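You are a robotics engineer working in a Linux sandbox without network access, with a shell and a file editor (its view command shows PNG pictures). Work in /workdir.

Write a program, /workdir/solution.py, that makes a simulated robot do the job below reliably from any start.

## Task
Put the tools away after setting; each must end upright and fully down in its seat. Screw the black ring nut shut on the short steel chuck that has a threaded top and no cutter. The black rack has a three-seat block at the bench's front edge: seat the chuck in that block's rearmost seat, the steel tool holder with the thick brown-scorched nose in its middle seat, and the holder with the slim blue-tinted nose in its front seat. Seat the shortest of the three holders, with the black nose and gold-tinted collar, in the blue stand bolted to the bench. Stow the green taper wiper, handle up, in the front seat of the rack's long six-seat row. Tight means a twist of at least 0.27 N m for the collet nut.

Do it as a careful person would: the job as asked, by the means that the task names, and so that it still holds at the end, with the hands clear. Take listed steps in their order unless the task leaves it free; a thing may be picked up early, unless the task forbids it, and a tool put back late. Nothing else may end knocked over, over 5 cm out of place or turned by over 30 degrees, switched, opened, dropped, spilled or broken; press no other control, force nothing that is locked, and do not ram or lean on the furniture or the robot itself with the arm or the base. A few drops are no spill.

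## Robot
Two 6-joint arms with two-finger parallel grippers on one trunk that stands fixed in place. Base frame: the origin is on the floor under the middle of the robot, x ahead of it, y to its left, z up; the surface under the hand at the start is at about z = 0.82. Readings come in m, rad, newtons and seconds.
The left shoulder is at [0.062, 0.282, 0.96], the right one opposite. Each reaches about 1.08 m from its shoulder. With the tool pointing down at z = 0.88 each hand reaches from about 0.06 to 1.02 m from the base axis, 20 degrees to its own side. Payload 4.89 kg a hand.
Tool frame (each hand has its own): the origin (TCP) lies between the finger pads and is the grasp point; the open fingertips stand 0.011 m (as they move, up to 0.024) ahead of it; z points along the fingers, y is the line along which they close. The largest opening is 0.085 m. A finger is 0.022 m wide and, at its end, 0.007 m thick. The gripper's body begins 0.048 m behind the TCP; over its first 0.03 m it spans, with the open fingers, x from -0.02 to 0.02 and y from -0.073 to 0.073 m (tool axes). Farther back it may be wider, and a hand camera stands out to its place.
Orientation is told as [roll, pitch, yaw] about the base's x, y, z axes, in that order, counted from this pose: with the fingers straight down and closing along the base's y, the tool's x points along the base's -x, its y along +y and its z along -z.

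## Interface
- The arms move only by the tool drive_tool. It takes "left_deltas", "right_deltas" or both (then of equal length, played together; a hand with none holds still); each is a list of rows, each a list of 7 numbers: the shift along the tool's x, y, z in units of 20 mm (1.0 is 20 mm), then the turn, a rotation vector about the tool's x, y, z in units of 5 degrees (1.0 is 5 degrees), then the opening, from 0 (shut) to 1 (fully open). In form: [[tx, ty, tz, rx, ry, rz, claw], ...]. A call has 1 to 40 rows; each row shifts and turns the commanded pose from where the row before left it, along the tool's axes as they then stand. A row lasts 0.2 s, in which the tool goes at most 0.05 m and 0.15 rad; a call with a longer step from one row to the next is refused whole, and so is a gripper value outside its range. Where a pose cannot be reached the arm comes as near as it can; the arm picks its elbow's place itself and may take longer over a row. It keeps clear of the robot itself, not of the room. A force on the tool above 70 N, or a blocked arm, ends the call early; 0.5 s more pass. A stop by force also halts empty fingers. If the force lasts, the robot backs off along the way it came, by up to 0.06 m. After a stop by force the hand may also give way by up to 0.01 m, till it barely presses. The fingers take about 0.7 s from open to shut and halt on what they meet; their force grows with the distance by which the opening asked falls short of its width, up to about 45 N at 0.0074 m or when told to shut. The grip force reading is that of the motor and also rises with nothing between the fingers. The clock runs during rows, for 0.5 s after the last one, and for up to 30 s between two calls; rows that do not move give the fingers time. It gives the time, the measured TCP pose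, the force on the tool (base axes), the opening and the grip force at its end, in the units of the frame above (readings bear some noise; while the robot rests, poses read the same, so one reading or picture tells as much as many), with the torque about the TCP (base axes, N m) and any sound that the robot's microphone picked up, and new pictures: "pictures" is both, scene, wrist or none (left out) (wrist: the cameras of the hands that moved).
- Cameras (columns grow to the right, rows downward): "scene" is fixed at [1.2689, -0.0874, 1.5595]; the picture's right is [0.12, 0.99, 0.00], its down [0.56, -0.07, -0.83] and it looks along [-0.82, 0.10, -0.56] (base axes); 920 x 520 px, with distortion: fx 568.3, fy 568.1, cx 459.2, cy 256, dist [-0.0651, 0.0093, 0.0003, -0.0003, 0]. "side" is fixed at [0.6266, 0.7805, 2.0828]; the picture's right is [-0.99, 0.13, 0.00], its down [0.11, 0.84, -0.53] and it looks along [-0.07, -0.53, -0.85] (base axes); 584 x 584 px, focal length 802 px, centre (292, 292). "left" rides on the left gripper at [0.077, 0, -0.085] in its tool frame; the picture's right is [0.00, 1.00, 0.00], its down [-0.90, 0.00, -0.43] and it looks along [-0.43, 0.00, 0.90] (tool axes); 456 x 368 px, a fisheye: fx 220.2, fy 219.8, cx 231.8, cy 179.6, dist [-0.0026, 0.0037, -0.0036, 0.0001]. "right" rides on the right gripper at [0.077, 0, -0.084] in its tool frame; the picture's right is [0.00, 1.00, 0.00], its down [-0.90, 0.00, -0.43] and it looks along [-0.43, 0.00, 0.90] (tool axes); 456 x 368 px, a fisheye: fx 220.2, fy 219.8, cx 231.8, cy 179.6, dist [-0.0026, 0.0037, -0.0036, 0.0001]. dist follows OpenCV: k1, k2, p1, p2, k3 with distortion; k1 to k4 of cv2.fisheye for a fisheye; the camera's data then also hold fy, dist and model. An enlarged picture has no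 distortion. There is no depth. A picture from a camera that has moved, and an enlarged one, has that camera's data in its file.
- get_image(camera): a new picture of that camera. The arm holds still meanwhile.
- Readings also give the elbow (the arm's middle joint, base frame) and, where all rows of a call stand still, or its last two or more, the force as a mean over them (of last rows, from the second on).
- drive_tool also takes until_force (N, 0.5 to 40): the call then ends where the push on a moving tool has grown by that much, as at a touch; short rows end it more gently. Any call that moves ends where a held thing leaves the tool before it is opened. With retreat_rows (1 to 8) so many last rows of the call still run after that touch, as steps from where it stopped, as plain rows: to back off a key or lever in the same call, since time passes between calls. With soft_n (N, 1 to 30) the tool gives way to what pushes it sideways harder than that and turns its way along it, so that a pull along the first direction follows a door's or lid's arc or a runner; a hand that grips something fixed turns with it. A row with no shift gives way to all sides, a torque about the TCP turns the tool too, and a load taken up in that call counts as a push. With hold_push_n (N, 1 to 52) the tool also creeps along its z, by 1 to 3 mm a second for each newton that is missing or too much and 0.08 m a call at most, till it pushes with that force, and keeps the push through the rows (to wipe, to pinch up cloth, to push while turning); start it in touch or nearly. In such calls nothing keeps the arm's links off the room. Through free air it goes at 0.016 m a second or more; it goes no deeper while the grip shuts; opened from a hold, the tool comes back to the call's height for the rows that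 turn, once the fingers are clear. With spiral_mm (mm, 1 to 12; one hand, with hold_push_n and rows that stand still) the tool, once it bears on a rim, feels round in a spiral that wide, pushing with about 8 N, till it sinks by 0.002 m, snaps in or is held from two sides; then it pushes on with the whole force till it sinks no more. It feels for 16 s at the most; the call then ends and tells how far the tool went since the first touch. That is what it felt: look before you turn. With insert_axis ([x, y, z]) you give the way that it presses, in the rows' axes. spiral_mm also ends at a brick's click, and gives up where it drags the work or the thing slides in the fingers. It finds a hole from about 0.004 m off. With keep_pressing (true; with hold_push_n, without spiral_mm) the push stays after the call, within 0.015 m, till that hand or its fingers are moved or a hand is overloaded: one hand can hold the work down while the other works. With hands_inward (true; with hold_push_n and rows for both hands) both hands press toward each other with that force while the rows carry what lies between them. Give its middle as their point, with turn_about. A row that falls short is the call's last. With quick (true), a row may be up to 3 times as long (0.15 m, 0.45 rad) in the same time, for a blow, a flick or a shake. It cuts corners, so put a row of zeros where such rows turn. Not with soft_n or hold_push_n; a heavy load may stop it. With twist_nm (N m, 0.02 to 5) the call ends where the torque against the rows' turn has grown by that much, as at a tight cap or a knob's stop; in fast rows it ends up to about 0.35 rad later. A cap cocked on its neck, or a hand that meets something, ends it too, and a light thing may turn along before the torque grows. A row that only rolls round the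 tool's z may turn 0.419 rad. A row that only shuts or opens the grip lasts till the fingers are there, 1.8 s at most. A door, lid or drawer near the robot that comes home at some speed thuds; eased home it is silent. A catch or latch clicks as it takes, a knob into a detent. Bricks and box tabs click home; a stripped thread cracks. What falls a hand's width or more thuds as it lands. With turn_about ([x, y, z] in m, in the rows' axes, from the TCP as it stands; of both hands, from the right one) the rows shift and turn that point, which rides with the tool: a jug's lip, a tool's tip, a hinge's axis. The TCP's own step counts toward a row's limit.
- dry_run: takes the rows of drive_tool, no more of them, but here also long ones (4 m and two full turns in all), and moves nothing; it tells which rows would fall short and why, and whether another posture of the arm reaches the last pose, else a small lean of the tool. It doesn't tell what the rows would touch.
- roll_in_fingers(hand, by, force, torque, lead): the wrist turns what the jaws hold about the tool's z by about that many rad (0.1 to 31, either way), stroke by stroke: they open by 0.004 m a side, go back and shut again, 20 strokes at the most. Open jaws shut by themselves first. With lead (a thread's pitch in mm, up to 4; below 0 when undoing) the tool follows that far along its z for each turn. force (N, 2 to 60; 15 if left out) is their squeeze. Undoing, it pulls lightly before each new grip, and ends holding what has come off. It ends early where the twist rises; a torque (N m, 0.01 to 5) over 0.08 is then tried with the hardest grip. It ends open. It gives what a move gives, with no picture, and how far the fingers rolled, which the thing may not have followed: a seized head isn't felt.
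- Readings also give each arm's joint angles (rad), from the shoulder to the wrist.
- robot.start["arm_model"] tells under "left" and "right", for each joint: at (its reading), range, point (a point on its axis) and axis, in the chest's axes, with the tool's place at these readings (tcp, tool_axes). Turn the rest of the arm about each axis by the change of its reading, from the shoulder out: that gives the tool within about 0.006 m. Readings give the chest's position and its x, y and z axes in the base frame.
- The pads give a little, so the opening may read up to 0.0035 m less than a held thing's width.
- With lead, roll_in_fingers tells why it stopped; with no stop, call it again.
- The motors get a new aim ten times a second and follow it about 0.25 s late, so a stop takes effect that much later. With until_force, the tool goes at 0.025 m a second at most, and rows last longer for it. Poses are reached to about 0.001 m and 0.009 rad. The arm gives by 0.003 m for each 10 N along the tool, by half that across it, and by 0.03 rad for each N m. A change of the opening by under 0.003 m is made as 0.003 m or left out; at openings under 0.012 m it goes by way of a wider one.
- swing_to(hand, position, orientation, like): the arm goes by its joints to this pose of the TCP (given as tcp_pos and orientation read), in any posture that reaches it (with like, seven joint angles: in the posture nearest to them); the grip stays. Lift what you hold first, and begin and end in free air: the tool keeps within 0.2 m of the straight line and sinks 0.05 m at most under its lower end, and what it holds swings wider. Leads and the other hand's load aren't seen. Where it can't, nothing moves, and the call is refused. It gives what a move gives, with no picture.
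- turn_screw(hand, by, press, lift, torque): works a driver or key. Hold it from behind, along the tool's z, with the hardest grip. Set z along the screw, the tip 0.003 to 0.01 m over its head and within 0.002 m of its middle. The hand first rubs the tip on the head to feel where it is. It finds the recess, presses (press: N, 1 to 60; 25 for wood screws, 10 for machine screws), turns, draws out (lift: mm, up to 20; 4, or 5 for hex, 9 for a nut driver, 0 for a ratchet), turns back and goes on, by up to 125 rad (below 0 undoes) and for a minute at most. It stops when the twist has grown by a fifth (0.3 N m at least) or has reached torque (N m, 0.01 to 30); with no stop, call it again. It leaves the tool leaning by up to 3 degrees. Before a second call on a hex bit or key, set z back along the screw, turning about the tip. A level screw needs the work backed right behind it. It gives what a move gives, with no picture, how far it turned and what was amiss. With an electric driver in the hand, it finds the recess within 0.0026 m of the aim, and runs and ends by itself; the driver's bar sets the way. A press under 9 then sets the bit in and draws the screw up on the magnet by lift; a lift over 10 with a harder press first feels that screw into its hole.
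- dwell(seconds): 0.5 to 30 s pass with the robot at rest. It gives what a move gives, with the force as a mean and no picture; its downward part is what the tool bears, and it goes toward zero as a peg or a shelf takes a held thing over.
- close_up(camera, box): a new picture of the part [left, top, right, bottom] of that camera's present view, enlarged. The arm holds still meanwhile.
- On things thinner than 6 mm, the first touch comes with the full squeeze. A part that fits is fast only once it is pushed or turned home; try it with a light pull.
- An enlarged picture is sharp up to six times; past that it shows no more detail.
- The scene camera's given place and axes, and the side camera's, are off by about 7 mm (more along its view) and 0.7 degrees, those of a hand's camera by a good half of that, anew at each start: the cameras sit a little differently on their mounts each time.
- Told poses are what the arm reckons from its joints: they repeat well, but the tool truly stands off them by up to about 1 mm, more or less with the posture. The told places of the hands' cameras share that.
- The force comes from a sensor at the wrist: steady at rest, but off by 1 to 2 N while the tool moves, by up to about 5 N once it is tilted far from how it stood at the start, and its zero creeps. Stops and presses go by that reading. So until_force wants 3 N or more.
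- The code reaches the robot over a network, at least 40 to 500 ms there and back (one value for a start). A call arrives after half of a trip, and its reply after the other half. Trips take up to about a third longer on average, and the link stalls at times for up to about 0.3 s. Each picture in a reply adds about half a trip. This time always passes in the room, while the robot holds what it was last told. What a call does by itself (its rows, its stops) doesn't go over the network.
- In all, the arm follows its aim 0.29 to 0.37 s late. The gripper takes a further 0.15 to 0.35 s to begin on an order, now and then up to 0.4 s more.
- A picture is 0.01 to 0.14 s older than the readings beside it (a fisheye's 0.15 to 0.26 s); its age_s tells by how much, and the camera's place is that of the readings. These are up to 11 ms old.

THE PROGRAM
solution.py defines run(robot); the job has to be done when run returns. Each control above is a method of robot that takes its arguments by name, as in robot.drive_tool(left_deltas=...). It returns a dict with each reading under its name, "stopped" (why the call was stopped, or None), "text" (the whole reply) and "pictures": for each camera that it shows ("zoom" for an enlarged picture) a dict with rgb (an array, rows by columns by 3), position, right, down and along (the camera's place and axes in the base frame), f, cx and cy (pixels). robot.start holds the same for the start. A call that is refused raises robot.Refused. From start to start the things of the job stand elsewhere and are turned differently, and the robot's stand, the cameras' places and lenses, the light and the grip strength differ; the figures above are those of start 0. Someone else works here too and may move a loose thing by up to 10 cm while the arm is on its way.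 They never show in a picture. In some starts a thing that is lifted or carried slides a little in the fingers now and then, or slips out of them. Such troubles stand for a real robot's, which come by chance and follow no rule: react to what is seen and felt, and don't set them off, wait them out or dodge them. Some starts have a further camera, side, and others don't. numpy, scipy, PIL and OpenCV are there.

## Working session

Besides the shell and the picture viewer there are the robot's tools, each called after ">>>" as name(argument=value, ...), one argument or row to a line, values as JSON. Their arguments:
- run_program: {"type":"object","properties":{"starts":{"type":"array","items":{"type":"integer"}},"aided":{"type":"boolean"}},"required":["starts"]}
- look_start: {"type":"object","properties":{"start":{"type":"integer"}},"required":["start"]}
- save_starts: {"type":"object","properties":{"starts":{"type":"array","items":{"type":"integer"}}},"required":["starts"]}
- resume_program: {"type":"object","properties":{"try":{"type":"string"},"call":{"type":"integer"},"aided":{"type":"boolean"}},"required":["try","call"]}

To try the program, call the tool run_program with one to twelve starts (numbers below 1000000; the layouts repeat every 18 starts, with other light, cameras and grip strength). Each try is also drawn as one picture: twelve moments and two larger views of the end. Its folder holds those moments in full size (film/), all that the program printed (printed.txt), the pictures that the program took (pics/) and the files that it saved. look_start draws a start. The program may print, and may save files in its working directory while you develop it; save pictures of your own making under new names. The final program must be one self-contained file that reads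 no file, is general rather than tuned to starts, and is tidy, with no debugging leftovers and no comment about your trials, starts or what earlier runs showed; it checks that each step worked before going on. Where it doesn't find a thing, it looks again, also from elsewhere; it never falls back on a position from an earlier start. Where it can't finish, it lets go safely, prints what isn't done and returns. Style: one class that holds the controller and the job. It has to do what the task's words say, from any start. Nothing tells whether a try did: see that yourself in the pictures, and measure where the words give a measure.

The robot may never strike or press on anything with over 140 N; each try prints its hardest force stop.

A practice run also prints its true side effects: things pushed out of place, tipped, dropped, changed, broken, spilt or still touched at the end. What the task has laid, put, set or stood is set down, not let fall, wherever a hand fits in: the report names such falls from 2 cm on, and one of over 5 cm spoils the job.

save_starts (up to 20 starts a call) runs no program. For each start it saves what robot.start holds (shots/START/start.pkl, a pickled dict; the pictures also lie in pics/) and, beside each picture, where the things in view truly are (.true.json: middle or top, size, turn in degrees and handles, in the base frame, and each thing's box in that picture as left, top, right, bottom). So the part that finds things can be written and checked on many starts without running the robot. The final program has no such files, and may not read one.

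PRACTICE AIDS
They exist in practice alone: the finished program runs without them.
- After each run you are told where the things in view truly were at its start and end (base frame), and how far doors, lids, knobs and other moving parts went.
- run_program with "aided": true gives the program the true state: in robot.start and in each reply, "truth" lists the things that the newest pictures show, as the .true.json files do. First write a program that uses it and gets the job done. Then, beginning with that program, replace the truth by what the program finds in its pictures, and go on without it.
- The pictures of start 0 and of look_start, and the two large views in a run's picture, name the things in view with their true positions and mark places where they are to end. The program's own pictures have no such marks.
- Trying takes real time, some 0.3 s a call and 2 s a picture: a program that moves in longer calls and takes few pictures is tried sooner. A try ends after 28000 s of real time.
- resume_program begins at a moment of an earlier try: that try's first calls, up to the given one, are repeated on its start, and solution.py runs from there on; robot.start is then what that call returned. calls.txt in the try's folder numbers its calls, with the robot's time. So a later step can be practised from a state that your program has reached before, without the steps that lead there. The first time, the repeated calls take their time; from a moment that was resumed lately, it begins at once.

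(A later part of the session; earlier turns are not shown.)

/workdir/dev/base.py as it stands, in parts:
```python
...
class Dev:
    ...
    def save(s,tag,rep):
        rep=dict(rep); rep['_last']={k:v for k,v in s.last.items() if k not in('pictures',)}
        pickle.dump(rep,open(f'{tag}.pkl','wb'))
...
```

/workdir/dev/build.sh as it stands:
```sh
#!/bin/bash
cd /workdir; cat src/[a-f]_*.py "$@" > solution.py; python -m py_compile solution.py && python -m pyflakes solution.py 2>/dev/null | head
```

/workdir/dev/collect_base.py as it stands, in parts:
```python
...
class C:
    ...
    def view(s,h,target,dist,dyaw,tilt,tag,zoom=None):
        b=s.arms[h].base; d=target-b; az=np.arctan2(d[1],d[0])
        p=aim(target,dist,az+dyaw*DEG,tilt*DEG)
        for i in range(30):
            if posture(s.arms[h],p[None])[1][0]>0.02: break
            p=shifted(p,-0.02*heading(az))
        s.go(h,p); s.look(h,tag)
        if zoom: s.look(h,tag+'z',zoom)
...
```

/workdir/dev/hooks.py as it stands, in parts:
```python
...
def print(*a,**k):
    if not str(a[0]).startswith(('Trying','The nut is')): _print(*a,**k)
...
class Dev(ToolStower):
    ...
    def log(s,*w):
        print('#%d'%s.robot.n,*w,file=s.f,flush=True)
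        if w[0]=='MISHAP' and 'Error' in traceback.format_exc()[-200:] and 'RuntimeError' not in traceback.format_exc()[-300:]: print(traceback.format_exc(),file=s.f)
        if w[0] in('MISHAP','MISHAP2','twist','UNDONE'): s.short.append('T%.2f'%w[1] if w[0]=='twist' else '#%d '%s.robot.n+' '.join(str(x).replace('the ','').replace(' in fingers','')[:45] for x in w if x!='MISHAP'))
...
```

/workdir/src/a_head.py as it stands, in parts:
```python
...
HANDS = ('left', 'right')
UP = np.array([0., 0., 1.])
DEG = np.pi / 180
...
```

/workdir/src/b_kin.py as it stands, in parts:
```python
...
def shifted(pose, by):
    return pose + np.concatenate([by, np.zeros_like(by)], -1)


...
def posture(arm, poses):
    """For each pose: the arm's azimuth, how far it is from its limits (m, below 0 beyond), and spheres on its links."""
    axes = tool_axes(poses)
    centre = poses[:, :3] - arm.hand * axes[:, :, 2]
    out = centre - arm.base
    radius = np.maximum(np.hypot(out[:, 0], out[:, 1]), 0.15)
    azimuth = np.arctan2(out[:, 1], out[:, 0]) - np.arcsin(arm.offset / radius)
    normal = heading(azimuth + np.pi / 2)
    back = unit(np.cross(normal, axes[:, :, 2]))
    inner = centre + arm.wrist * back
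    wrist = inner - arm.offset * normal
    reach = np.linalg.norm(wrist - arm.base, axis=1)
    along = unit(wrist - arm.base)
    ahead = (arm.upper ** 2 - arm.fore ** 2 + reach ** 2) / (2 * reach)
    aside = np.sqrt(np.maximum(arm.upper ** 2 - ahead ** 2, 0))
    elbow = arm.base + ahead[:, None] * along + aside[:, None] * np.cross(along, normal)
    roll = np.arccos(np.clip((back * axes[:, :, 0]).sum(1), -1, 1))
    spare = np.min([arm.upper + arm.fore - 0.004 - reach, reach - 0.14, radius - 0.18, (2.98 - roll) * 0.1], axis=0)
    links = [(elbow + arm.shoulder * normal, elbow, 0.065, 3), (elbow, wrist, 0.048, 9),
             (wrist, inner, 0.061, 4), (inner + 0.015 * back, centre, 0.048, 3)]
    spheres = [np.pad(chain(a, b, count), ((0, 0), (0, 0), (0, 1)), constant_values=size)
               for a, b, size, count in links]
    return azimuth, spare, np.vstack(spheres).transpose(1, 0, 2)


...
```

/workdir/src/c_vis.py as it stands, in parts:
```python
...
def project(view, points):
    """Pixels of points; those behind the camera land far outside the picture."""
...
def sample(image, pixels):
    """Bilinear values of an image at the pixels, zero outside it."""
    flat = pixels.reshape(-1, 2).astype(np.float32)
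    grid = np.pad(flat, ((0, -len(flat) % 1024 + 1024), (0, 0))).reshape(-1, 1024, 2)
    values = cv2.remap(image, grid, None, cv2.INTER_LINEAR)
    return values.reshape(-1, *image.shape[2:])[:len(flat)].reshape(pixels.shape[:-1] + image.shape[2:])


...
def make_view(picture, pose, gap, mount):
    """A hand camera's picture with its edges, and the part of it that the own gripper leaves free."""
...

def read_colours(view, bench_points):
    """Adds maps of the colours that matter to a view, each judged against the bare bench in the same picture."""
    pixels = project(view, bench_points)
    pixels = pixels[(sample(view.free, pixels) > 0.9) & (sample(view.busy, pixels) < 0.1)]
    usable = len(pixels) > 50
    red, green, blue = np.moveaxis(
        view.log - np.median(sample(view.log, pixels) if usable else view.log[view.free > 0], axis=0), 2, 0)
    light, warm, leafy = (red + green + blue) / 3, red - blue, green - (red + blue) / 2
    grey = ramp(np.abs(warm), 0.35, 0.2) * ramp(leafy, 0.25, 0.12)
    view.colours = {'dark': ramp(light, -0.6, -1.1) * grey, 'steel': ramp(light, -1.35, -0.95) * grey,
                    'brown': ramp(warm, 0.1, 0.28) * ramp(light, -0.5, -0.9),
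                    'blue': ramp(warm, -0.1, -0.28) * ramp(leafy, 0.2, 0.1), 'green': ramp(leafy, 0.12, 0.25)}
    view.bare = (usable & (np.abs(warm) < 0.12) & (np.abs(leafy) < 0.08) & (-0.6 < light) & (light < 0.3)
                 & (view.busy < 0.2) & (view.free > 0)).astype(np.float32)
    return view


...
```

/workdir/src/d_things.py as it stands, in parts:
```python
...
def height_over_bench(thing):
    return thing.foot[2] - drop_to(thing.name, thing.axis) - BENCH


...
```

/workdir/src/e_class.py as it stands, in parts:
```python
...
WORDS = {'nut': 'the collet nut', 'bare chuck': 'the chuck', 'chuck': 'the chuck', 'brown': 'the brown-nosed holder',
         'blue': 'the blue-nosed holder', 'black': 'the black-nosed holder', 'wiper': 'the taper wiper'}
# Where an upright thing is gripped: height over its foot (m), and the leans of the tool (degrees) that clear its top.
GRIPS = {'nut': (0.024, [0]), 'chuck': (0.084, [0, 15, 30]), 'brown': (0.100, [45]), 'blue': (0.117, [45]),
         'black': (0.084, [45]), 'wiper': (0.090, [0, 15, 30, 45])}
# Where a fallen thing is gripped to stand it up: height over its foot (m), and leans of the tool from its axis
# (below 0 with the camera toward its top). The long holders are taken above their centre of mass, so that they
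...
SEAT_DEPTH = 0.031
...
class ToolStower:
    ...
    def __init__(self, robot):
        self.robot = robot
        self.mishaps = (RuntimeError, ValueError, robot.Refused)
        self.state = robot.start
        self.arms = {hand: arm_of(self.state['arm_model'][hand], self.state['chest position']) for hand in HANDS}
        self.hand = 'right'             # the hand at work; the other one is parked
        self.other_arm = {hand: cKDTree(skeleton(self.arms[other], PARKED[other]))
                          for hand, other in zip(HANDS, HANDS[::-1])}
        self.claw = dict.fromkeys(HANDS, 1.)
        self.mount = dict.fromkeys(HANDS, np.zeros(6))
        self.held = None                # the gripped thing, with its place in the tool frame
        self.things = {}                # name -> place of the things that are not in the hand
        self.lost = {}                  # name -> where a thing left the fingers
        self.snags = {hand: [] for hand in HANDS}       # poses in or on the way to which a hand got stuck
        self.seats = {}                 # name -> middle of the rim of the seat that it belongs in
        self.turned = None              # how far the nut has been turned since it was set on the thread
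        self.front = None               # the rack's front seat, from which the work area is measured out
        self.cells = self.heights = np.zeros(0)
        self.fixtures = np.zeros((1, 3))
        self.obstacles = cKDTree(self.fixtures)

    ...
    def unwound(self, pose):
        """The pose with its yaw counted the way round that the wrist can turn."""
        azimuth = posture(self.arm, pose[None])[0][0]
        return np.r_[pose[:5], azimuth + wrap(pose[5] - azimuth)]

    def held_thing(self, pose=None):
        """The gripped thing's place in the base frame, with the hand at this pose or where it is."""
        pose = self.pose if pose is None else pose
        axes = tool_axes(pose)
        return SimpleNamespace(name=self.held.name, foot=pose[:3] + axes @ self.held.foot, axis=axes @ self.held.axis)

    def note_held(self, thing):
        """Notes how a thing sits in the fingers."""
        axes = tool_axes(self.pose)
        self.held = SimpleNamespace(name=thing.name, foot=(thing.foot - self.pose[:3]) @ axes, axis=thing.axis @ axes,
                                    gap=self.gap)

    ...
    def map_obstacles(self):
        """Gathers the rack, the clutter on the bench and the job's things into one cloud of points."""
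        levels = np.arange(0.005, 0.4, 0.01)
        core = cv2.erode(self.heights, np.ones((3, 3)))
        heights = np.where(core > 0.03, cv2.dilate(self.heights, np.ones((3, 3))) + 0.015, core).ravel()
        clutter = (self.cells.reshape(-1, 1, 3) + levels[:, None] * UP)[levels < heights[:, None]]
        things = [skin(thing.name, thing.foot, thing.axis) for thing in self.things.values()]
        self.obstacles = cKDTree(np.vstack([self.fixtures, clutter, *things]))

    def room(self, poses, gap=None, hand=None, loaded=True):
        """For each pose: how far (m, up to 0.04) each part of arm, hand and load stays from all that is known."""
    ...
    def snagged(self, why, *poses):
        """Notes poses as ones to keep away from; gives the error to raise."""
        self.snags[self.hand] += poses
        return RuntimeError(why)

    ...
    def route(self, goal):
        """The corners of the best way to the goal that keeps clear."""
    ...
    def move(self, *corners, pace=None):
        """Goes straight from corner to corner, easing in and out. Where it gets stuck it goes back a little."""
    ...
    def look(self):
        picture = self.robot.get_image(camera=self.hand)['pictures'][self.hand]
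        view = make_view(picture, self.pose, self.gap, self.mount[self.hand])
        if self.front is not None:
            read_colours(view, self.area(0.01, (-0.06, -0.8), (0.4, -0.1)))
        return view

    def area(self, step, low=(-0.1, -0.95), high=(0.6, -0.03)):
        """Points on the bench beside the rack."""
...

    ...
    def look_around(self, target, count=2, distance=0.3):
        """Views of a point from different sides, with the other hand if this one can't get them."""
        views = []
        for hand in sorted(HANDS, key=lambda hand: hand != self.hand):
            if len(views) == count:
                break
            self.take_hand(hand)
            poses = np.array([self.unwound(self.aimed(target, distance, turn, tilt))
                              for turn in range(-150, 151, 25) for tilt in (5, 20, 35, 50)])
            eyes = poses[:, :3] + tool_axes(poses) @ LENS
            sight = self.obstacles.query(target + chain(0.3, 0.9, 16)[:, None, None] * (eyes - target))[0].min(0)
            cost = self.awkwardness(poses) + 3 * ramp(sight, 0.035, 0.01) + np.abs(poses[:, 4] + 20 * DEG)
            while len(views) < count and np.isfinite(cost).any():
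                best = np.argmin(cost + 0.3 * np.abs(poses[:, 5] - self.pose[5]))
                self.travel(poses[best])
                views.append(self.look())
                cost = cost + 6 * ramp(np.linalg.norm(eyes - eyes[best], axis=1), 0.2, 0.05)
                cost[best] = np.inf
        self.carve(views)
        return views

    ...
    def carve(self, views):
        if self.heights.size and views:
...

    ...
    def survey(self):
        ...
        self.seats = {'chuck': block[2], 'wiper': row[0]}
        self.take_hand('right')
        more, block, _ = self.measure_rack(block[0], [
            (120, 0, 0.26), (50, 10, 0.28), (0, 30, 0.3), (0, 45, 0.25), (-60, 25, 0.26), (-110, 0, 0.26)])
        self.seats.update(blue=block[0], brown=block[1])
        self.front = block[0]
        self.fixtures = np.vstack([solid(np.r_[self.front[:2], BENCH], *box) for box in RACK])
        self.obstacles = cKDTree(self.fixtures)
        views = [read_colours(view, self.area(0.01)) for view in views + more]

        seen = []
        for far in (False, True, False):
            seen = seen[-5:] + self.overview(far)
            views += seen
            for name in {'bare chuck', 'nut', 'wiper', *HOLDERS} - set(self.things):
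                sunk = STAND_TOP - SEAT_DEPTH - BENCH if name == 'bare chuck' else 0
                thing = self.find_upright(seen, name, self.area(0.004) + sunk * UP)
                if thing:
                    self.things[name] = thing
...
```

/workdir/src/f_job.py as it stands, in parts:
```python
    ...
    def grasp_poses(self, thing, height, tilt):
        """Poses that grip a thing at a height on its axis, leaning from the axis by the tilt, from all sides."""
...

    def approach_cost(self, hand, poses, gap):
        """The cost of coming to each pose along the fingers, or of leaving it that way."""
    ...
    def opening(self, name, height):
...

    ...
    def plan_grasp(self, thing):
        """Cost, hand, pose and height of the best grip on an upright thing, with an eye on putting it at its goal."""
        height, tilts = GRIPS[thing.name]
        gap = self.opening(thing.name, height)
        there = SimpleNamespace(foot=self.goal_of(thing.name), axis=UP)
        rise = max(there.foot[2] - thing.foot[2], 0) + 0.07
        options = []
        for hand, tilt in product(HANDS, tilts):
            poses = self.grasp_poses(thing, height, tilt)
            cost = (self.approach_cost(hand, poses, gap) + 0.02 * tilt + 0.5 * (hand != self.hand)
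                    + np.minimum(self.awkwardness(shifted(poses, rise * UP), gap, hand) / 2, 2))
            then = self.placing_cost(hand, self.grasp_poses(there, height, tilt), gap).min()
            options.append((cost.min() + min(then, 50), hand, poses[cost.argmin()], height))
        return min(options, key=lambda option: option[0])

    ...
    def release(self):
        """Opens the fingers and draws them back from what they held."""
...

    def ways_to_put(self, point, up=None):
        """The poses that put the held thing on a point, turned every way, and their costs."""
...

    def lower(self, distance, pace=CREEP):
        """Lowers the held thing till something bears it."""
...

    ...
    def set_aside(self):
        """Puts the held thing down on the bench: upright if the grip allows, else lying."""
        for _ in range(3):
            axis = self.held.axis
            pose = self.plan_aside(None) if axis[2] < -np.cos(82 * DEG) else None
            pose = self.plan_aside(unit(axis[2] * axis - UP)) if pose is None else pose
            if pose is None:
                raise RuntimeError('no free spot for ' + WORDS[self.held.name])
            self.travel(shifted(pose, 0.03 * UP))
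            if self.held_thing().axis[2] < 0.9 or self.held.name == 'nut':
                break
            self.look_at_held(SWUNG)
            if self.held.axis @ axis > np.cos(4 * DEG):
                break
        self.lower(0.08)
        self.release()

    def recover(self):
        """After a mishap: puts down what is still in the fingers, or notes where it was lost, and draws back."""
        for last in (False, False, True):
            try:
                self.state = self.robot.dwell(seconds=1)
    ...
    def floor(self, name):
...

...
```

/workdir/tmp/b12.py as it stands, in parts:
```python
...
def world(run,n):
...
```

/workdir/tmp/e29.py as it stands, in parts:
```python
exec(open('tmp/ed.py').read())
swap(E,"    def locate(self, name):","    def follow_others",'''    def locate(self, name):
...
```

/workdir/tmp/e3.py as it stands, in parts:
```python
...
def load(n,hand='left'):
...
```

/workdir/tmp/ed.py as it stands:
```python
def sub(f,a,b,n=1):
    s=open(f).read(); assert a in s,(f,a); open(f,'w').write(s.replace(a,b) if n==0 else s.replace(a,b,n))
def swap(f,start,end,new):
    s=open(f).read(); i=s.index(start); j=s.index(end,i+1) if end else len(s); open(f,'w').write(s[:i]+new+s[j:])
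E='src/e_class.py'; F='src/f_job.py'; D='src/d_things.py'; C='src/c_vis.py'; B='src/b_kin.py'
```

```bash
cd /workdir; awk -F'[# ]+' '{n=($1==""?$2:$1)} n>=60 && n<=260' runs/029_start125/log.txt | cut -c1-210 | grep -v -E "^   #[0-9]+ t[0-9]+ . [0-9]+  \[.*[0-9] $" | head -120
```

```text
#63 MISHAP DROP nut
#69 look 24 look_around<measure_chuck
#71 look 25 look_around<measure_chuck
#71 chuck err [0.2 1.  0.5] tilt 0.0 true 0
#74 look 26 look_around<locate
#76 look 27 look_around<locate
#80 look 28 look_from<overview
#82 look 29 look_from<overview
#84 look 30 look_from<overview
#86 look 31 look_from<overview
#88 look 32 look_from<overview
#90 look 33 look_around<locate
#93 look 34 look_around<locate
#96 look 35 look_around<locate
#98 look 36 look_around<locate
   #99 t240 r 14  [0.4897, 0.4009, 1.0533] [ -0.6 -28.   84.1] F [-9.8, 15.4, 10.5] T [-0.23, -0.27, 0.26] gap 0.0813 0.1 stopped in row 4 (right hand): the force on the tool passed its limit at 99 N (the readi
#101 MISHAP the arm got stuck on its way
#108 look 37 look_around<measure_chuck
#110 look 38 look_around<measure_chuck
#110 chuck err [0.3 1.  0.9] tilt 0.0 true 0
#113 look 39 look_around<locate
#115 look 40 look_around<locate
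#118 look 41 look_around<locate
#120 look 42 look_around<locate
#123 look 43 look_around<locate
#125 look 44 look_around<locate
#129 look 45 look_from<overview
#131 look 46 look_from<overview
#133 look 47 look_from<overview
#135 look 48 look_from<overview
#137 look 49 look_from<overview
#139 look 50 look_around<locate
#142 look 51 look_around<locate
#142 located nut [ 0.666 -0.244  0.842] [-0.  0. -1.] 0.42 err [ 0.2 -2.2  0.1] tilt 180.0 true 180
#146 look 52 recheck<recheck
#146 recheck nut [-0.2  1.1 -0. ] err [ 0.  -1.1  0.1] tilt 180.0 true 180
#148 look 53 recheck<recheck
#148 recheck nut [ 0.2 -0.  -0. ] err [ 0.2 -1.2  0.1] tilt 180.0 true 180
   #149 t368 r 13 {'until_force': 7} [0.6952, -0.2705, 0.8815] [  1.   43.  -43.2] F [-1.6, 1.5, 2.1] T [-0.31, -0.28, -0.07] gap 0.0733 0.1 stopped in row 4 (right hand): the force on the tool changed by as mu
#149 MISHAP the hand met something on its way to the collet nut
#156 look 54 look_around<measure_chuck
#158 look 55 look_around<measure_chuck
#158 chuck err [0.4 1.1 0.6] tilt 0.0 true 0
#160 look 56 look_around<locate
#163 look 57 look_around<locate
#163 located nut [ 0.666 -0.241  0.842] [-0.  0. -1.] 0.58 err [0.2 0.5 0.1] tilt 180.0 true 180
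#168 look 58 recheck<recheck
#168 recheck nut [-0.1 -1.6 -0. ] err [ 0.1 -1.1  0.1] tilt 180.0 true 180
#170 look 59 recheck<recheck
#170 recheck nut [-0.1 -0.1 -0. ] err [ 0.1 -1.2  0.1] tilt 180.0 true 180
   #171 t422 r 12 {'until_force': 7} [0.6732, -0.2357, 0.8473] [ 0.  45.1 46.5] F [-2.1, 3.3, -2.1] T [-0.55, 0.02, 0.4] gap 0.0733 0.0 
   #176 t437 r 20 {'until_force': 6} [0.7279, -0.2652, 0.8959] [ -1.5 -44.2  87.2] F [0.3, 0.3, 3.4] T [-0.26, 0.02, 0.03] gap 0.0487 37.4 stopped in row 3 (right hand): the force on the tool changed by as much
   #179 t444 r 12  [0.6876, -0.2835, 1.088] [ -0.1 -19.9  39.4] F [1.2, -0.6, 0.6] T [0.11, 0.19, 0.05] gap 0.0733 0.2  heard: thud
#180 look 60 look_around<locate
#182 look 61 look_around<locate
#184 look 62 look_around<locate
#186 look 63 look_around<locate
#188 look 64 look_around<locate
#190 look 65 look_around<locate
#193 look 66 look_from<overview
#195 look 67 look_from<overview
#197 look 68 look_from<overview
#199 look 69 look_from<overview
#201 look 70 look_from<overview
#203 look 71 look_around<locate
#206 look 72 look_around<locate
#208 look 73 look_around<locate
#210 look 74 look_around<locate
#212 look 75 look_around<locate
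#214 look 76 look_around<locate
#217 look 77 look_around<locate
#219 look 78 look_around<locate
#219 located nut [ 0.954 -0.418  0.845] [-0.011 -0.999  0.037] 0.32 err [ 342.6 -184.6    0. ] tilt 87.9 true 90
   #221 t580 r 19  [0.8982, -0.4124, 0.9684] [ 11.1   2.6 -66.4] F [-5.5, 1.5, 1.9] T [0.0, -0.19, 0.15] gap 0.0739 0.1 stopped in row 13 (right hand): the force on the tool passed its limit at 98 N (the readin
#224 MISHAP the arm got stuck on its way
#230 look 79 look_around<measure_chuck
#232 look 80 look_around<measure_chuck
#232 chuck err [0.3 1.  0.5] tilt 0.0 true 0
#235 look 81 look_around<locate
#237 look 82 look_around<locate
#237 located nut [ 0.954 -0.418  0.845] [-0.01  -0.999  0.046] 0.30 err [ 342.6 -184.2    0.1] tilt 87.4 true 90
#240 look 83 recheck<recheck
#240 recheck FAILED nut err [ 342.6 -184.2    0.1] tilt 87.4 true 90
#240 MISHAP the collet nut has moved
#246 look 84 look_around<measure_chuck
#248 look 85 look_around<measure_chuck
#248 chuck err [0.2 1.1 0.7] tilt 0.0 true 0
#251 look 86 look_around<locate
#253 look 87 look_around<locate
#253 located nut [ 0.953 -0.418  0.845] [ 0.009 -0.998  0.066] 0.33 err [ 341.9 -184.2    0.3] tilt 86.2 true 90
#256 look 88 recheck<recheck
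#256 recheck FAILED nut err [ 341.9 -184.2    0.3] tilt 86.2 true 90
#256 MISHAP the collet nut has moved
```

```bash
cd /workdir; grep -B7 "stuck" runs/029_start124/log.txt | cut -c1-230; echo; grep -B7 "stuck" runs/029_start132/log.txt | cut -c1-230; grep located runs/029_start132/log.txt | sed -n 2,4p
```

```text
#460 look 133 look_around<locate
   #461 t1157 l 13  [0.3631, 0.0559, 0.9983] [  0.3 -49.8  13.3] F [-1.0, 0.9, -0.2] T [-0.13, -0.13, -0.17] gap 0.0499 0.0 
#462 look 134 look_around<locate
   #463 t1160 l 18  [0.3583, 0.2721, 1.1344] [  0.1 -29.3   7.7] F [-0.8, 0.1, -0.2] T [-0.03, -0.13, -0.06] gap 0.0499 0.0 stopped in row 9 (left hand): the arm was blocked; the commanded pose is now the measured 
   #464 t1162 l 3  [0.359, 0.2307, 1.1084] [  0.3 -33.1   8.8] F [-1.1, 1.1, -0.1] T [-0.16, -0.11, -0.14] gap 0.0499 0.0 
   #465 t1163 l 2  [0.3594, 0.1955, 1.0869] [  0.1 -36.7   9.8] F [-1.2, 1.2, 0.1] T [-0.15, -0.13, -0.14] gap 0.0499 0.0 
   #466 t1165 l 2  [0.3603, 0.161, 1.0642] [  0.  -39.7  10.6] F [-1.2, 0.7, -0.1] T [-0.11, -0.15, -0.12] gap 0.0499 0.1 
#466 MISHAP the arm got stuck on its way

#314 look 96 look_around<locate
   #315 t686 l 13  [0.3591, 0.0466, 0.999] [ -0.4 -50.3  12.8] F [-0.7, -1.0, 0.7] T [0.12, -0.01, 0.08] gap 0.0502 0.0 
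#316 look 97 look_around<locate
   #317 t689 l 18  [0.3566, 0.261, 1.132] [ -0.2 -30.    7.7] F [-0.8, -1.1, 0.8] T [0.13, -0.05, 0.08] gap 0.0502 0.0 stopped in row 9 (left hand): the arm was blocked; the commanded pose is now the measured 
   #318 t690 l 2  [0.3552, 0.2251, 1.1104] [ -0.6 -33.3   8.5] F [-0.3, -0.7, 0.6] T [0.11, -0.03, 0.06] gap 0.0502 0.0 
   #319 t691 l 2  [0.3568, 0.189, 1.0863] [ -0.1 -37.1   9.1] F [-0.9, -0.5, 0.9] T [0.07, -0.05, 0.04] gap 0.0502 0.0 
   #320 t692 l 2  [0.3576, 0.1533, 1.0655] [ -0.2 -40.2  10.2] F [-0.7, -0.4, 0.4] T [0.03, -0.07, 0.02] gap 0.0502 0.1 
#320 MISHAP the arm got stuck on its way
#93 located chuck [0.769 0.07  0.834] [0.006 0.007 1.   ] 0.53 err [-0.7  0.1  1. ] tilt 0.5 true 0
#128 located chuck [0.64  0.189 0.852] [-0.948  0.318 -0.001] 0.39 err [ 0.3  2.6 -0.5] tilt 90.1 true 90
#136 located chuck [0.64  0.187 0.851] [-0.947  0.322  0.001] 0.33 err [ 0.5  1.  -0.5] tilt 90.0 true 90
```

```bash
cd /workdir; grep -E "^ *#(9[6-9]|17[1-9]) " runs/029_start125/log.txt | cut -c1-150; cat > tmp/e8.py <<'EOF'
exec(open('tmp/b12.py').read().split("if __name__")[0])
from PIL import Image
V=pickle.load(open('runs/029_start125/views.pkl','rb'))
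Image.fromarray(np.vstack([np.hstack([V[i]['pic']['rgb'] for i in r]) for r in ((36,60,61),(62,63,78))])).save('tmp/e8.png')
s=world('029_start125',98); s.claw['right']=0.96
p=np.array([0.4897, 0.4009, 1.0533,-0.6*DEG,-28*DEG,84.1*DEG]); R=s.room(p[None])[0][0]; print(R.min(),len(R)-R.argmin(),s.front)
s=world('029_start125',170); p=np.array([0.7279, -0.2652, 0.8959,-1.5*DEG,-44.2*DEG,87.2*DEG]); s.things.pop('nut'); s.map_obstacles(); R=s.room(p[None],0.049)[0][0]; print(R.min(),R.argmin(),len(R))
for i in (60,62,64,66,72): print(V[i]['T']['nut']['centre'],end=' ')
EOF
python tmp/e8.py
```

```text
#96 look 35 look_around<locate
   #97 t237 r 10  [0.5009, 0.4109, 1.0427] [ -0.3 -21.   86. ] F [-17.1, 23.4, 5.5] T [0.17, -0.51, -1.35] gap 0.0832 0.0 
#98 look 36 look_around<locate
   #99 t240 r 14  [0.4897, 0.4009, 1.0533] [ -0.6 -28.   84.1] F [-9.8, 15.4, 10.5] T [-0.23, -0.27, 0.26] gap 0.0813 0.1 stopped in row 4 (right hand
   #171 t422 r 12 {'until_force': 7} [0.6732, -0.2357, 0.8473] [ 0.  45.1 46.5] F [-2.1, 3.3, -2.1] T [-0.55, 0.02, 0.4] gap 0.0733 0.0 
   #172 t424 r 1  [0.6732, -0.2358, 0.8474] [ 0.  45.1 46.5] F [-2.0, 3.3, -2.4] T [-0.57, 0.03, 0.41] gap 0.0487 37.6 
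   #173 t426 r 6  [0.6735, -0.2359, 0.8673] [ 0.  45.  46.5] F [-2.2, 3.2, -4.8] T [-0.64, 0.08, 0.39] gap 0.0487 37.4 
   #174 t428 r 5  [0.6733, -0.236, 0.8911] [ 0.  45.1 46.4] F [-2.0, 3.1, -5.1] T [-0.65, 0.09, 0.35] gap 0.0487 37.2 
   #175 t436 r 32  [0.7278, -0.2645, 0.8957] [ -1.3 -44.2  87.1] F [-0.4, 1.7, 10.8] T [-0.6, -0.2, 0.03] gap 0.0487 37.9 
   #176 t437 r 20 {'until_force': 6} [0.7279, -0.2652, 0.8959] [ -1.5 -44.2  87.2] F [0.3, 0.3, 3.4] T [-0.26, 0.02, 0.03] gap 0.0487 37.4 stopped in 
   #177 t439 r 1  [0.7277, -0.2644, 0.895] [ -0.2 -44.8  86.3] F [0.4, -0.4, 2.3] T [-0.13, 0.07, 0.03] gap 0.0733 0.1 
   #178 t441 r 8  [0.7223, -0.3351, 0.9659] [ -0.2 -44.8  86.3] F [1.2, -0.4, 1.0] T [-0.02, 0.16, 0.07] gap 0.0733 0.2 
   #179 t444 r 12  [0.6876, -0.2835, 1.088] [ -0.1 -19.9  39.4] F [1.2, -0.6, 0.6] T [0.11, 0.19, 0.05] gap 0.0733 0.2  heard: thud
0.0016392873546904772 49 [0.513 0.202 1.038]
0.04 0 73
[0.611, -0.245, 0.845] [0.611, -0.245, 0.845] [0.611, -0.245, 0.845] [0.611, -0.245, 0.845] [0.611, -0.245, 0.845] 
```

View /workdir/tmp/e8.png

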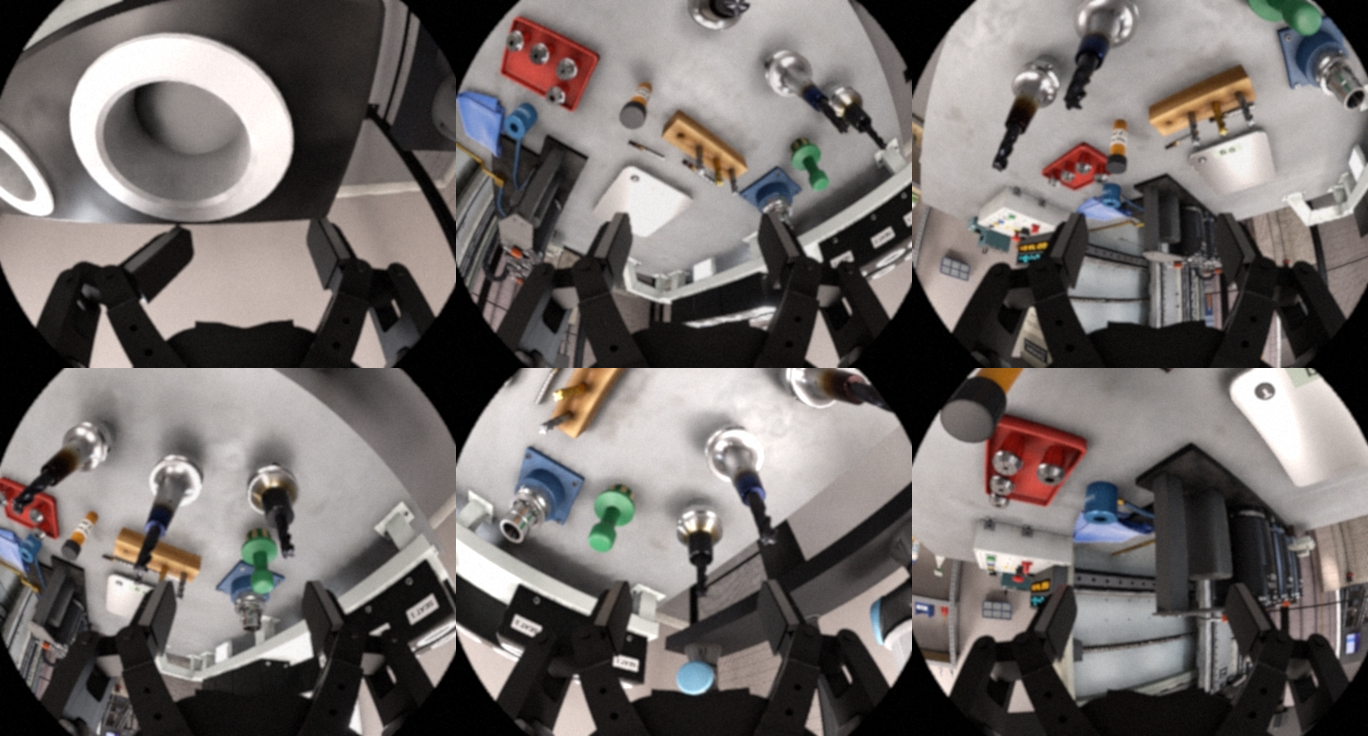

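```bash
cd /workdir; cat > tmp/e9.py <<'EOF'
exec(open('tmp/b12.py').read().split("if __name__")[0])
import glob,os
from PIL import Image
ims=[]
for d in sorted(glob.glob('runs/029_*')+glob.glob('runs/026_*'))[::2]+['runs/029_start125']:
    W=pickle.load(open(d+'/world.pkl','rb')); H=W['heights']; C=W['cells']; S=W['seats']['black']
    tube=S[:2]+[-0.02,-0.34]; m=np.linalg.norm(C[...,:2]-tube,axis=2)<0.03
    core=cv2.erode(H,np.ones((3,3)))
    print(d[-8:],'cells>0.05:',(H[m]>0.05).sum(),'max',H[m].max().round(3),'core',core[m].max().round(3),end=' | ')
    im=(np.clip(H/0.15,0,1)*255).astype('u1'); im=np.dstack([im,(np.clip(core/0.15,0,1)*255).astype('u1'),im//2]); ims.append(cv2.resize(im,None,fx=4,fy=4,interpolation=cv2.INTER_NEAREST)[:272,:384])
ims=[np.pad(i,((0,274-i.shape[0]),(0,386-i.shape[1]),(0,0))) for i in ims]
Image.fromarray(np.vstack([np.hstack(ims[i:i+3]) for i in (3,9)])).save('tmp/e9.png')
EOF
python tmp/e9.py
```

```text
start100 cells>0.05: 13 max 0.12 core 0.07 | start102 cells>0.05: 12 max 0.12 core 0.07 | start104 cells>0.05: 11 max 0.11 core 0.06 | start106 cells>0.05: 11 max 0.11 core 0.04 | start108 cells>0.05: 12 max 0.11 core 0.06 | start110 cells>0.05: 10 max 0.15 core 0.06 | start124 cells>0.05: 11 max 0.11 core 0.02 | start126 cells>0.05: 12 max 0.11 core 0.04 | start128 cells>0.05: 11 max 0.14 core 0.02 | start130 cells>0.05: 11 max 0.11 core 0.02 | start132 cells>0.05: 12 max 0.12 core 0.06 | start125 cells>0.05: 0 max 0.0 core 0.0 | 
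```

View /workdir/tmp/e9.png

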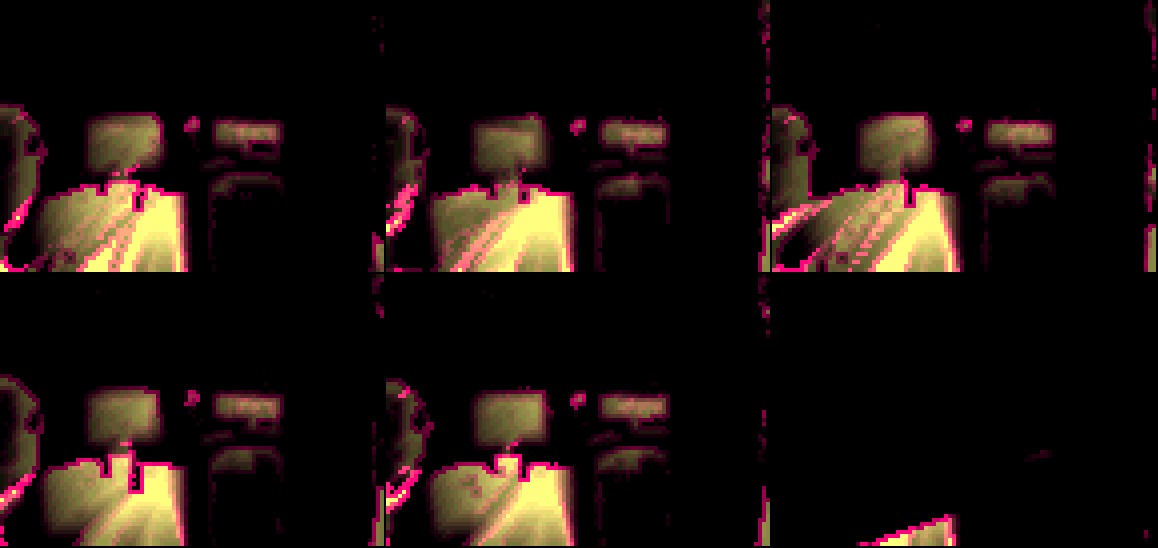

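```bash
cd /workdir; cat > tmp/e10.py <<'EOF'
exec(open('tmp/b12.py').read().split("if __name__")[0])
import glob
ref=pickle.load(open('runs/026_start107/world.pkl','rb'))['heights']
s=world('029_start125',98); V=pickle.load(open('runs/029_start125/views.pkl','rb')); cells=s.cells.reshape(-1,3)
ref=ref[:s.cells.shape[0],:s.cells.shape[1]]; ref=np.pad(ref,((0,s.cells.shape[0]-ref.shape[0]),(0,s.cells.shape[1]-ref.shape[1]))); tall=(cv2.erode(ref,np.ones((3,3)))>0.05).ravel()
for i,v in enumerate(V[:82]):
    if v['tag'].startswith('look_'):
        w=read_colours(make_view(v['pic'],v['pose'],v['gap'],s.mount[v['hand']]),s.area(0.01, (-0.06, -0.8), (0.4, -0.1)))
        h=carve([w],cells[tall]); px=project(w,s.area(0.01, (-0.06, -0.8), (0.4, -0.1))); px=px[(sample(w.free, px) > 0.9) & (sample(w.busy, px) < 0.1)]
        if (h<0.03).mean()>0.01 or i<30 and i%3==0: print(i,v['hand'][0],w.origin,'wiped %.2f'%(h<0.03).mean(),len(px),len(px) and np.exp(np.median(sample(w.log,px),axis=0)).round(0)-15)
EOF
python tmp/e10.py
```

```text
0 l [0.473 0.299 1.409] wiped 0.00 924 [168. 166. 166.]
3 l [0.561 0.41  1.253] wiped 0.00 558 [179. 177. 176.]
6 l [0.609 0.182 1.277] wiped 0.00 294 [203. 201. 200.]
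9 r [0.402 0.043 1.262] wiped 0.00 296 [198. 193. 191.]
12 r [0.459 0.211 1.29 ] wiped 0.00 489 [185. 180. 178.]
15 r [ 0.56  -0.462  1.29 ] wiped 0.01 1450 [212. 206. 204.]
18 l [0.673 0.024 1.079] wiped 0.00 533 [179. 177. 177.]
21 l [0.804 0.028 0.978] wiped 0.00 978 [198. 195. 194.]
24 l [0.67  0.026 1.08 ] wiped 0.00 536 [190. 187. 187.]
27 l [ 0.651 -0.109  1.11 ] wiped 0.00 646 [180. 178. 178.]
43 l [0.493 0.595 1.055] wiped 0.60 1209 [20. 19. 19.]
44 l [0.7   0.585 0.991] wiped 0.82 2114 [22. 20. 20.]
74 l [0.632 0.695 1.055] wiped 0.24 1367 [17. 15. 16.]
77 r [ 0.741 -0.433  1.049] wiped 0.01 274 [196. 187. 186.]
81 r [ 0.742 -0.432  1.05 ] wiped 0.03 271 [192. 183. 182.]
```

```bash
cd /workdir; cp -r src tmp/src_bak029; python - <<'EOF'
exec(open('tmp/ed.py').read())
sub(B,"radius - 0.18,","radius - 0.195,")
swap(C,"def read_colours(view, bench_points):","    light, warm, leafy",'''def read_colours(view, bench_points, usual=None):
    """Adds maps of the colours that matter to a view, each judged against the bare bench in the same picture.

    Where the bench is hidden, its usual colour serves instead, and no part of the picture counts as bare.
    """
    pixels = project(view, bench_points)
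    pixels = pixels[(sample(view.free, pixels) > 0.9) & (sample(view.busy, pixels) < 0.1)]
    view.bench = np.median(sample(view.log, pixels) if len(pixels) > 50 else view.log[view.free > 0], axis=0)
    usable = len(pixels) > 50 and (usual is None or np.abs(view.bench - usual).max() < 0.6)
    red, green, blue = np.moveaxis(view.log - (view.bench if usable or usual is None else usual), 2, 0)
''')
sub(E,"read_colours(view, self.area(0.01, (-0.06, -0.8), (0.4, -0.1)))","read_colours(view, self.area(0.01, (-0.06, -0.8), (0.4, -0.1)), self.bench_colour)")
sub(E,"        self.cells = self.heights = np.zeros(0)\n","        self.bench_colour = None\n        self.cells = self.heights = np.zeros(0)\n")
sub(E,"for view in views + more]\n","for view in views + more]\n        self.bench_colour = np.median([view.bench for view in views], axis=0)\n")
sub(E,"""        heights = np.where(core > 0.03, cv2.dilate(self.heights, np.ones((3, 3))) + 0.015, core).ravel()
""","""        slim = cv2.morphologyEx(self.heights, cv2.MORPH_OPEN, np.ones((2, 2)))
        heights = np.where(core > 0.03, cv2.dilate(self.heights, np.ones((3, 3))) + 0.015, core)
        heights = np.maximum(heights, np.where(np.minimum(slim, self.heights) > 0.06, self.heights, 0)).ravel()
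""")
sub(E,"""np.abs(poses[:, 4] + 20 * DEG)
""","""np.abs(poses[:, 4] + 20 * DEG)
            cost[self.room(poses)[0].min(1) < 0.015] = np.inf
""")
sub(F,"""        self.lower(0.08)
        self.release()
""","""        self.lower(0.08)
        if height_over_bench(self.held_thing()) > 0.02:
            mishap = self.snagged('something is in the way of ' + WORDS[self.held.name], self.pose)
            self.move(shifted(self.pose, 0.03 * UP))
            raise mishap
        self.release()
""")
swap(E,"# Where an upright thing is gripped","# Where a fallen thing is gripped",'''# Grips on an upright thing: height over its foot (m), a lean of the tool (degrees) that clears its top, and a cost.
# The wiper is best held by its neck, with its knob resting on the fingers.
GRIPS = {'nut': [(0.024, 0, 0)], 'chuck': [(0.084, lean, lean / 50) for lean in (0, 15, 30)],
         'brown': [(0.1, 45, 0)], 'blue': [(0.117, 45, 0)], 'black': [(0.084, 45, 0)],
         'wiper': [(0.0625, 60, 0)] + [(0.09, lean, 5 + lean / 50) for lean in (0, 15, 30, 45)]}
''')
sub(F,"""        height, tilts = GRIPS[thing.name]
        gap = self.opening(thing.name, height)
""","")
sub(F,"""        for hand, tilt in product(HANDS, tilts):
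            poses = self.grasp_poses(thing, height, tilt)
            cost = (self.approach_cost(hand, poses, gap) + 0.02 * tilt +""","""        for hand, (height, tilt, cost) in product(HANDS, GRIPS[thing.name]):
            poses, gap = self.grasp_poses(thing, height, tilt), self.opening(thing.name, height)
            cost = (cost + self.approach_cost(hand, poses, gap) +""")
EOF
dev/build.sh dev/hooks.py; awk 'length>120' src/*.py
cat > tmp/e11.py <<'EOF'
exec(open('tmp/b12.py').read().split("if __name__")[0])
import glob
for d in sorted(glob.glob('runs/026_*'))+['runs/023_start%d'%n for n in (40,41,42,43,44,45)]:
    V=pickle.load(open(d+'/views.pkl','rb'))
    v=[v for u,v in zip(V,V[1:]) if u['tag'].startswith('recheck') and 'held2' in v and v['held2']['name']=='wiper'][0]
    s=world(d[5:],v['n']-4); s.hand='right'; th=s.things['wiper']
    c,h,p,ht=s.plan_grasp(th); s.hand=h
    s.state[h+'_tcp_pos']=p[:3]+0.02*UP; s.state[h+'_orientation']=p[3:]; s.state[h+'_finger_gap']=0.021
    th=s.things.pop('wiper'); th.foot=th.foot+0.02*UP; s.note_held(th); s.map_obstacles()
    poses,cost=s.ways_to_put(s.floor('wiper')); goal=s.unwound(shifted(poses[cost.argmin()], (SEAT_DEPTH + 0.035) * UP)); way=s.route(goal)
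    print(d[-8:],'%.1f'%c,h,ht,np.round(np.degrees(p[4:])),'put %.1f'%cost.min(),np.round(np.degrees(goal[5])),np.round([q[0]-s.front[0] for q in [p]+way],2),np.round([q[2] for q in way],2))
EOF
python tmp/e11.py
```

```text
start100 2.9 right 0.0625 [-60. -10.] put 1.4 40.0 [-0.05 -0.05  0.    0.  ] [1.29 1.29 1.14]
start101 2.9 right 0.0625 [-60. -10.] put 1.3 40.0 [0.11 0.11 0.01 0.01] [1.29 1.29 1.14]
start102 3.5 right 0.0625 [-60. -10.] put 2.0 40.0 [ 0.09 -0.01 -0.07  0.  ] [1.26 1.26 1.14]
start103 3.4 left 0.0625 [-60.  20.] put 1.3 40.0 [-0.03  0.02  0.07  0.01] [1.29 1.29 1.14]
start104 3.4 left 0.0625 [-60.  20.] put 1.1 40.0 [-0.04  0.    0.06  0.  ] [1.29 1.29 1.14]
start105 3.4 left 0.0625 [-60.  10.] put 1.2 40.0 [0.02 0.02 0.   0.  ] [1.29 1.29 1.14]
start106 3.0 right 0.0625 [-60.  80.] put 1.3 40.0 [0.12 0.12 0.   0.  ] [1.29 1.29 1.14]
start107 2.4 right 0.0625 [-60. -10.] put 0.9 40.0 [0.14 0.14 0.01 0.01] [1.29 1.29 1.14]
start108 3.4 left 0.0625 [-60.  30.] put 1.2 40.0 [0.   0.   0.01 0.01] [1.29 1.29 1.14]
start109 3.1 right 0.0625 [-60. -10.] put 1.6 40.0 [ 0.15  0.1  -0.02  0.01] [1.29 1.29 1.14]
start110 3.0 left 0.0625 [-60. -10.] put 0.7 -30.0 [0.06 0.06 0.01 0.01] [1.29 1.29 1.14]
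start111 3.4 left 0.0625 [-60.  30.] put 1.2 40.0 [0.11 0.11 0.01 0.01] [1.29 1.29 1.14]
_start40 2.9 right 0.0625 [-60. -10.] put 1.3 40.0 [0.09 0.09 0.01 0.01] [1.29 1.29 1.14]
_start41 2.9 right 0.0625 [-60. -10.] put 1.3 40.0 [0.02 0.02 0.01 0.01] [1.29 1.29 1.14]
_start42 3.0 left 0.0625 [-60. -10.] put 0.9 -40.0 [0.03 0.03 0.   0.  ] [1.29 1.29 1.14]
_start43 2.9 right 0.0625 [-60. -10.] put 1.4 40.0 [-0.06 -0.06  0.    0.  ] [1.29 1.29 1.14]
_start44 2.9 right 0.0625 [-60. -10.] put 1.4 40.0 [-0.01 -0.01  0.01  0.01] [1.29 1.29 1.14]
_start45 2.9 right 0.0625 [-60. -10.] put 1.4 40.0 [0.05 0.05 0.   0.  ] [1.29 1.29 1.14]
```

```bash
cd /workdir && ls && wc -l src/*.py && cat dev/build.sh && ls runs | tail -20
```

```text
__pycache__
dev
pics
runs
shots
solution.py
src
start0
tmp
   15 src/a_head.py
  122 src/b_kin.py
  281 src/c_vis.py
  236 src/d_things.py
  531 src/e_class.py
  462 src/f_job.py
 1647 total
#!/bin/bash
cd /workdir; cat src/[a-f]_*.py "$@" > solution.py; python -m py_compile solution.py && python -m pyflakes solution.py 2>/dev/null | head
027_start115
027_start116
027_start117
027_start118
027_start119
027_start120
027_start121
027_start122
027_start123
028_start123
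029_start124
029_start125
029_start126
029_start127
029_start128
029_start129
029_start130
029_start131
029_start132
029_start133
```

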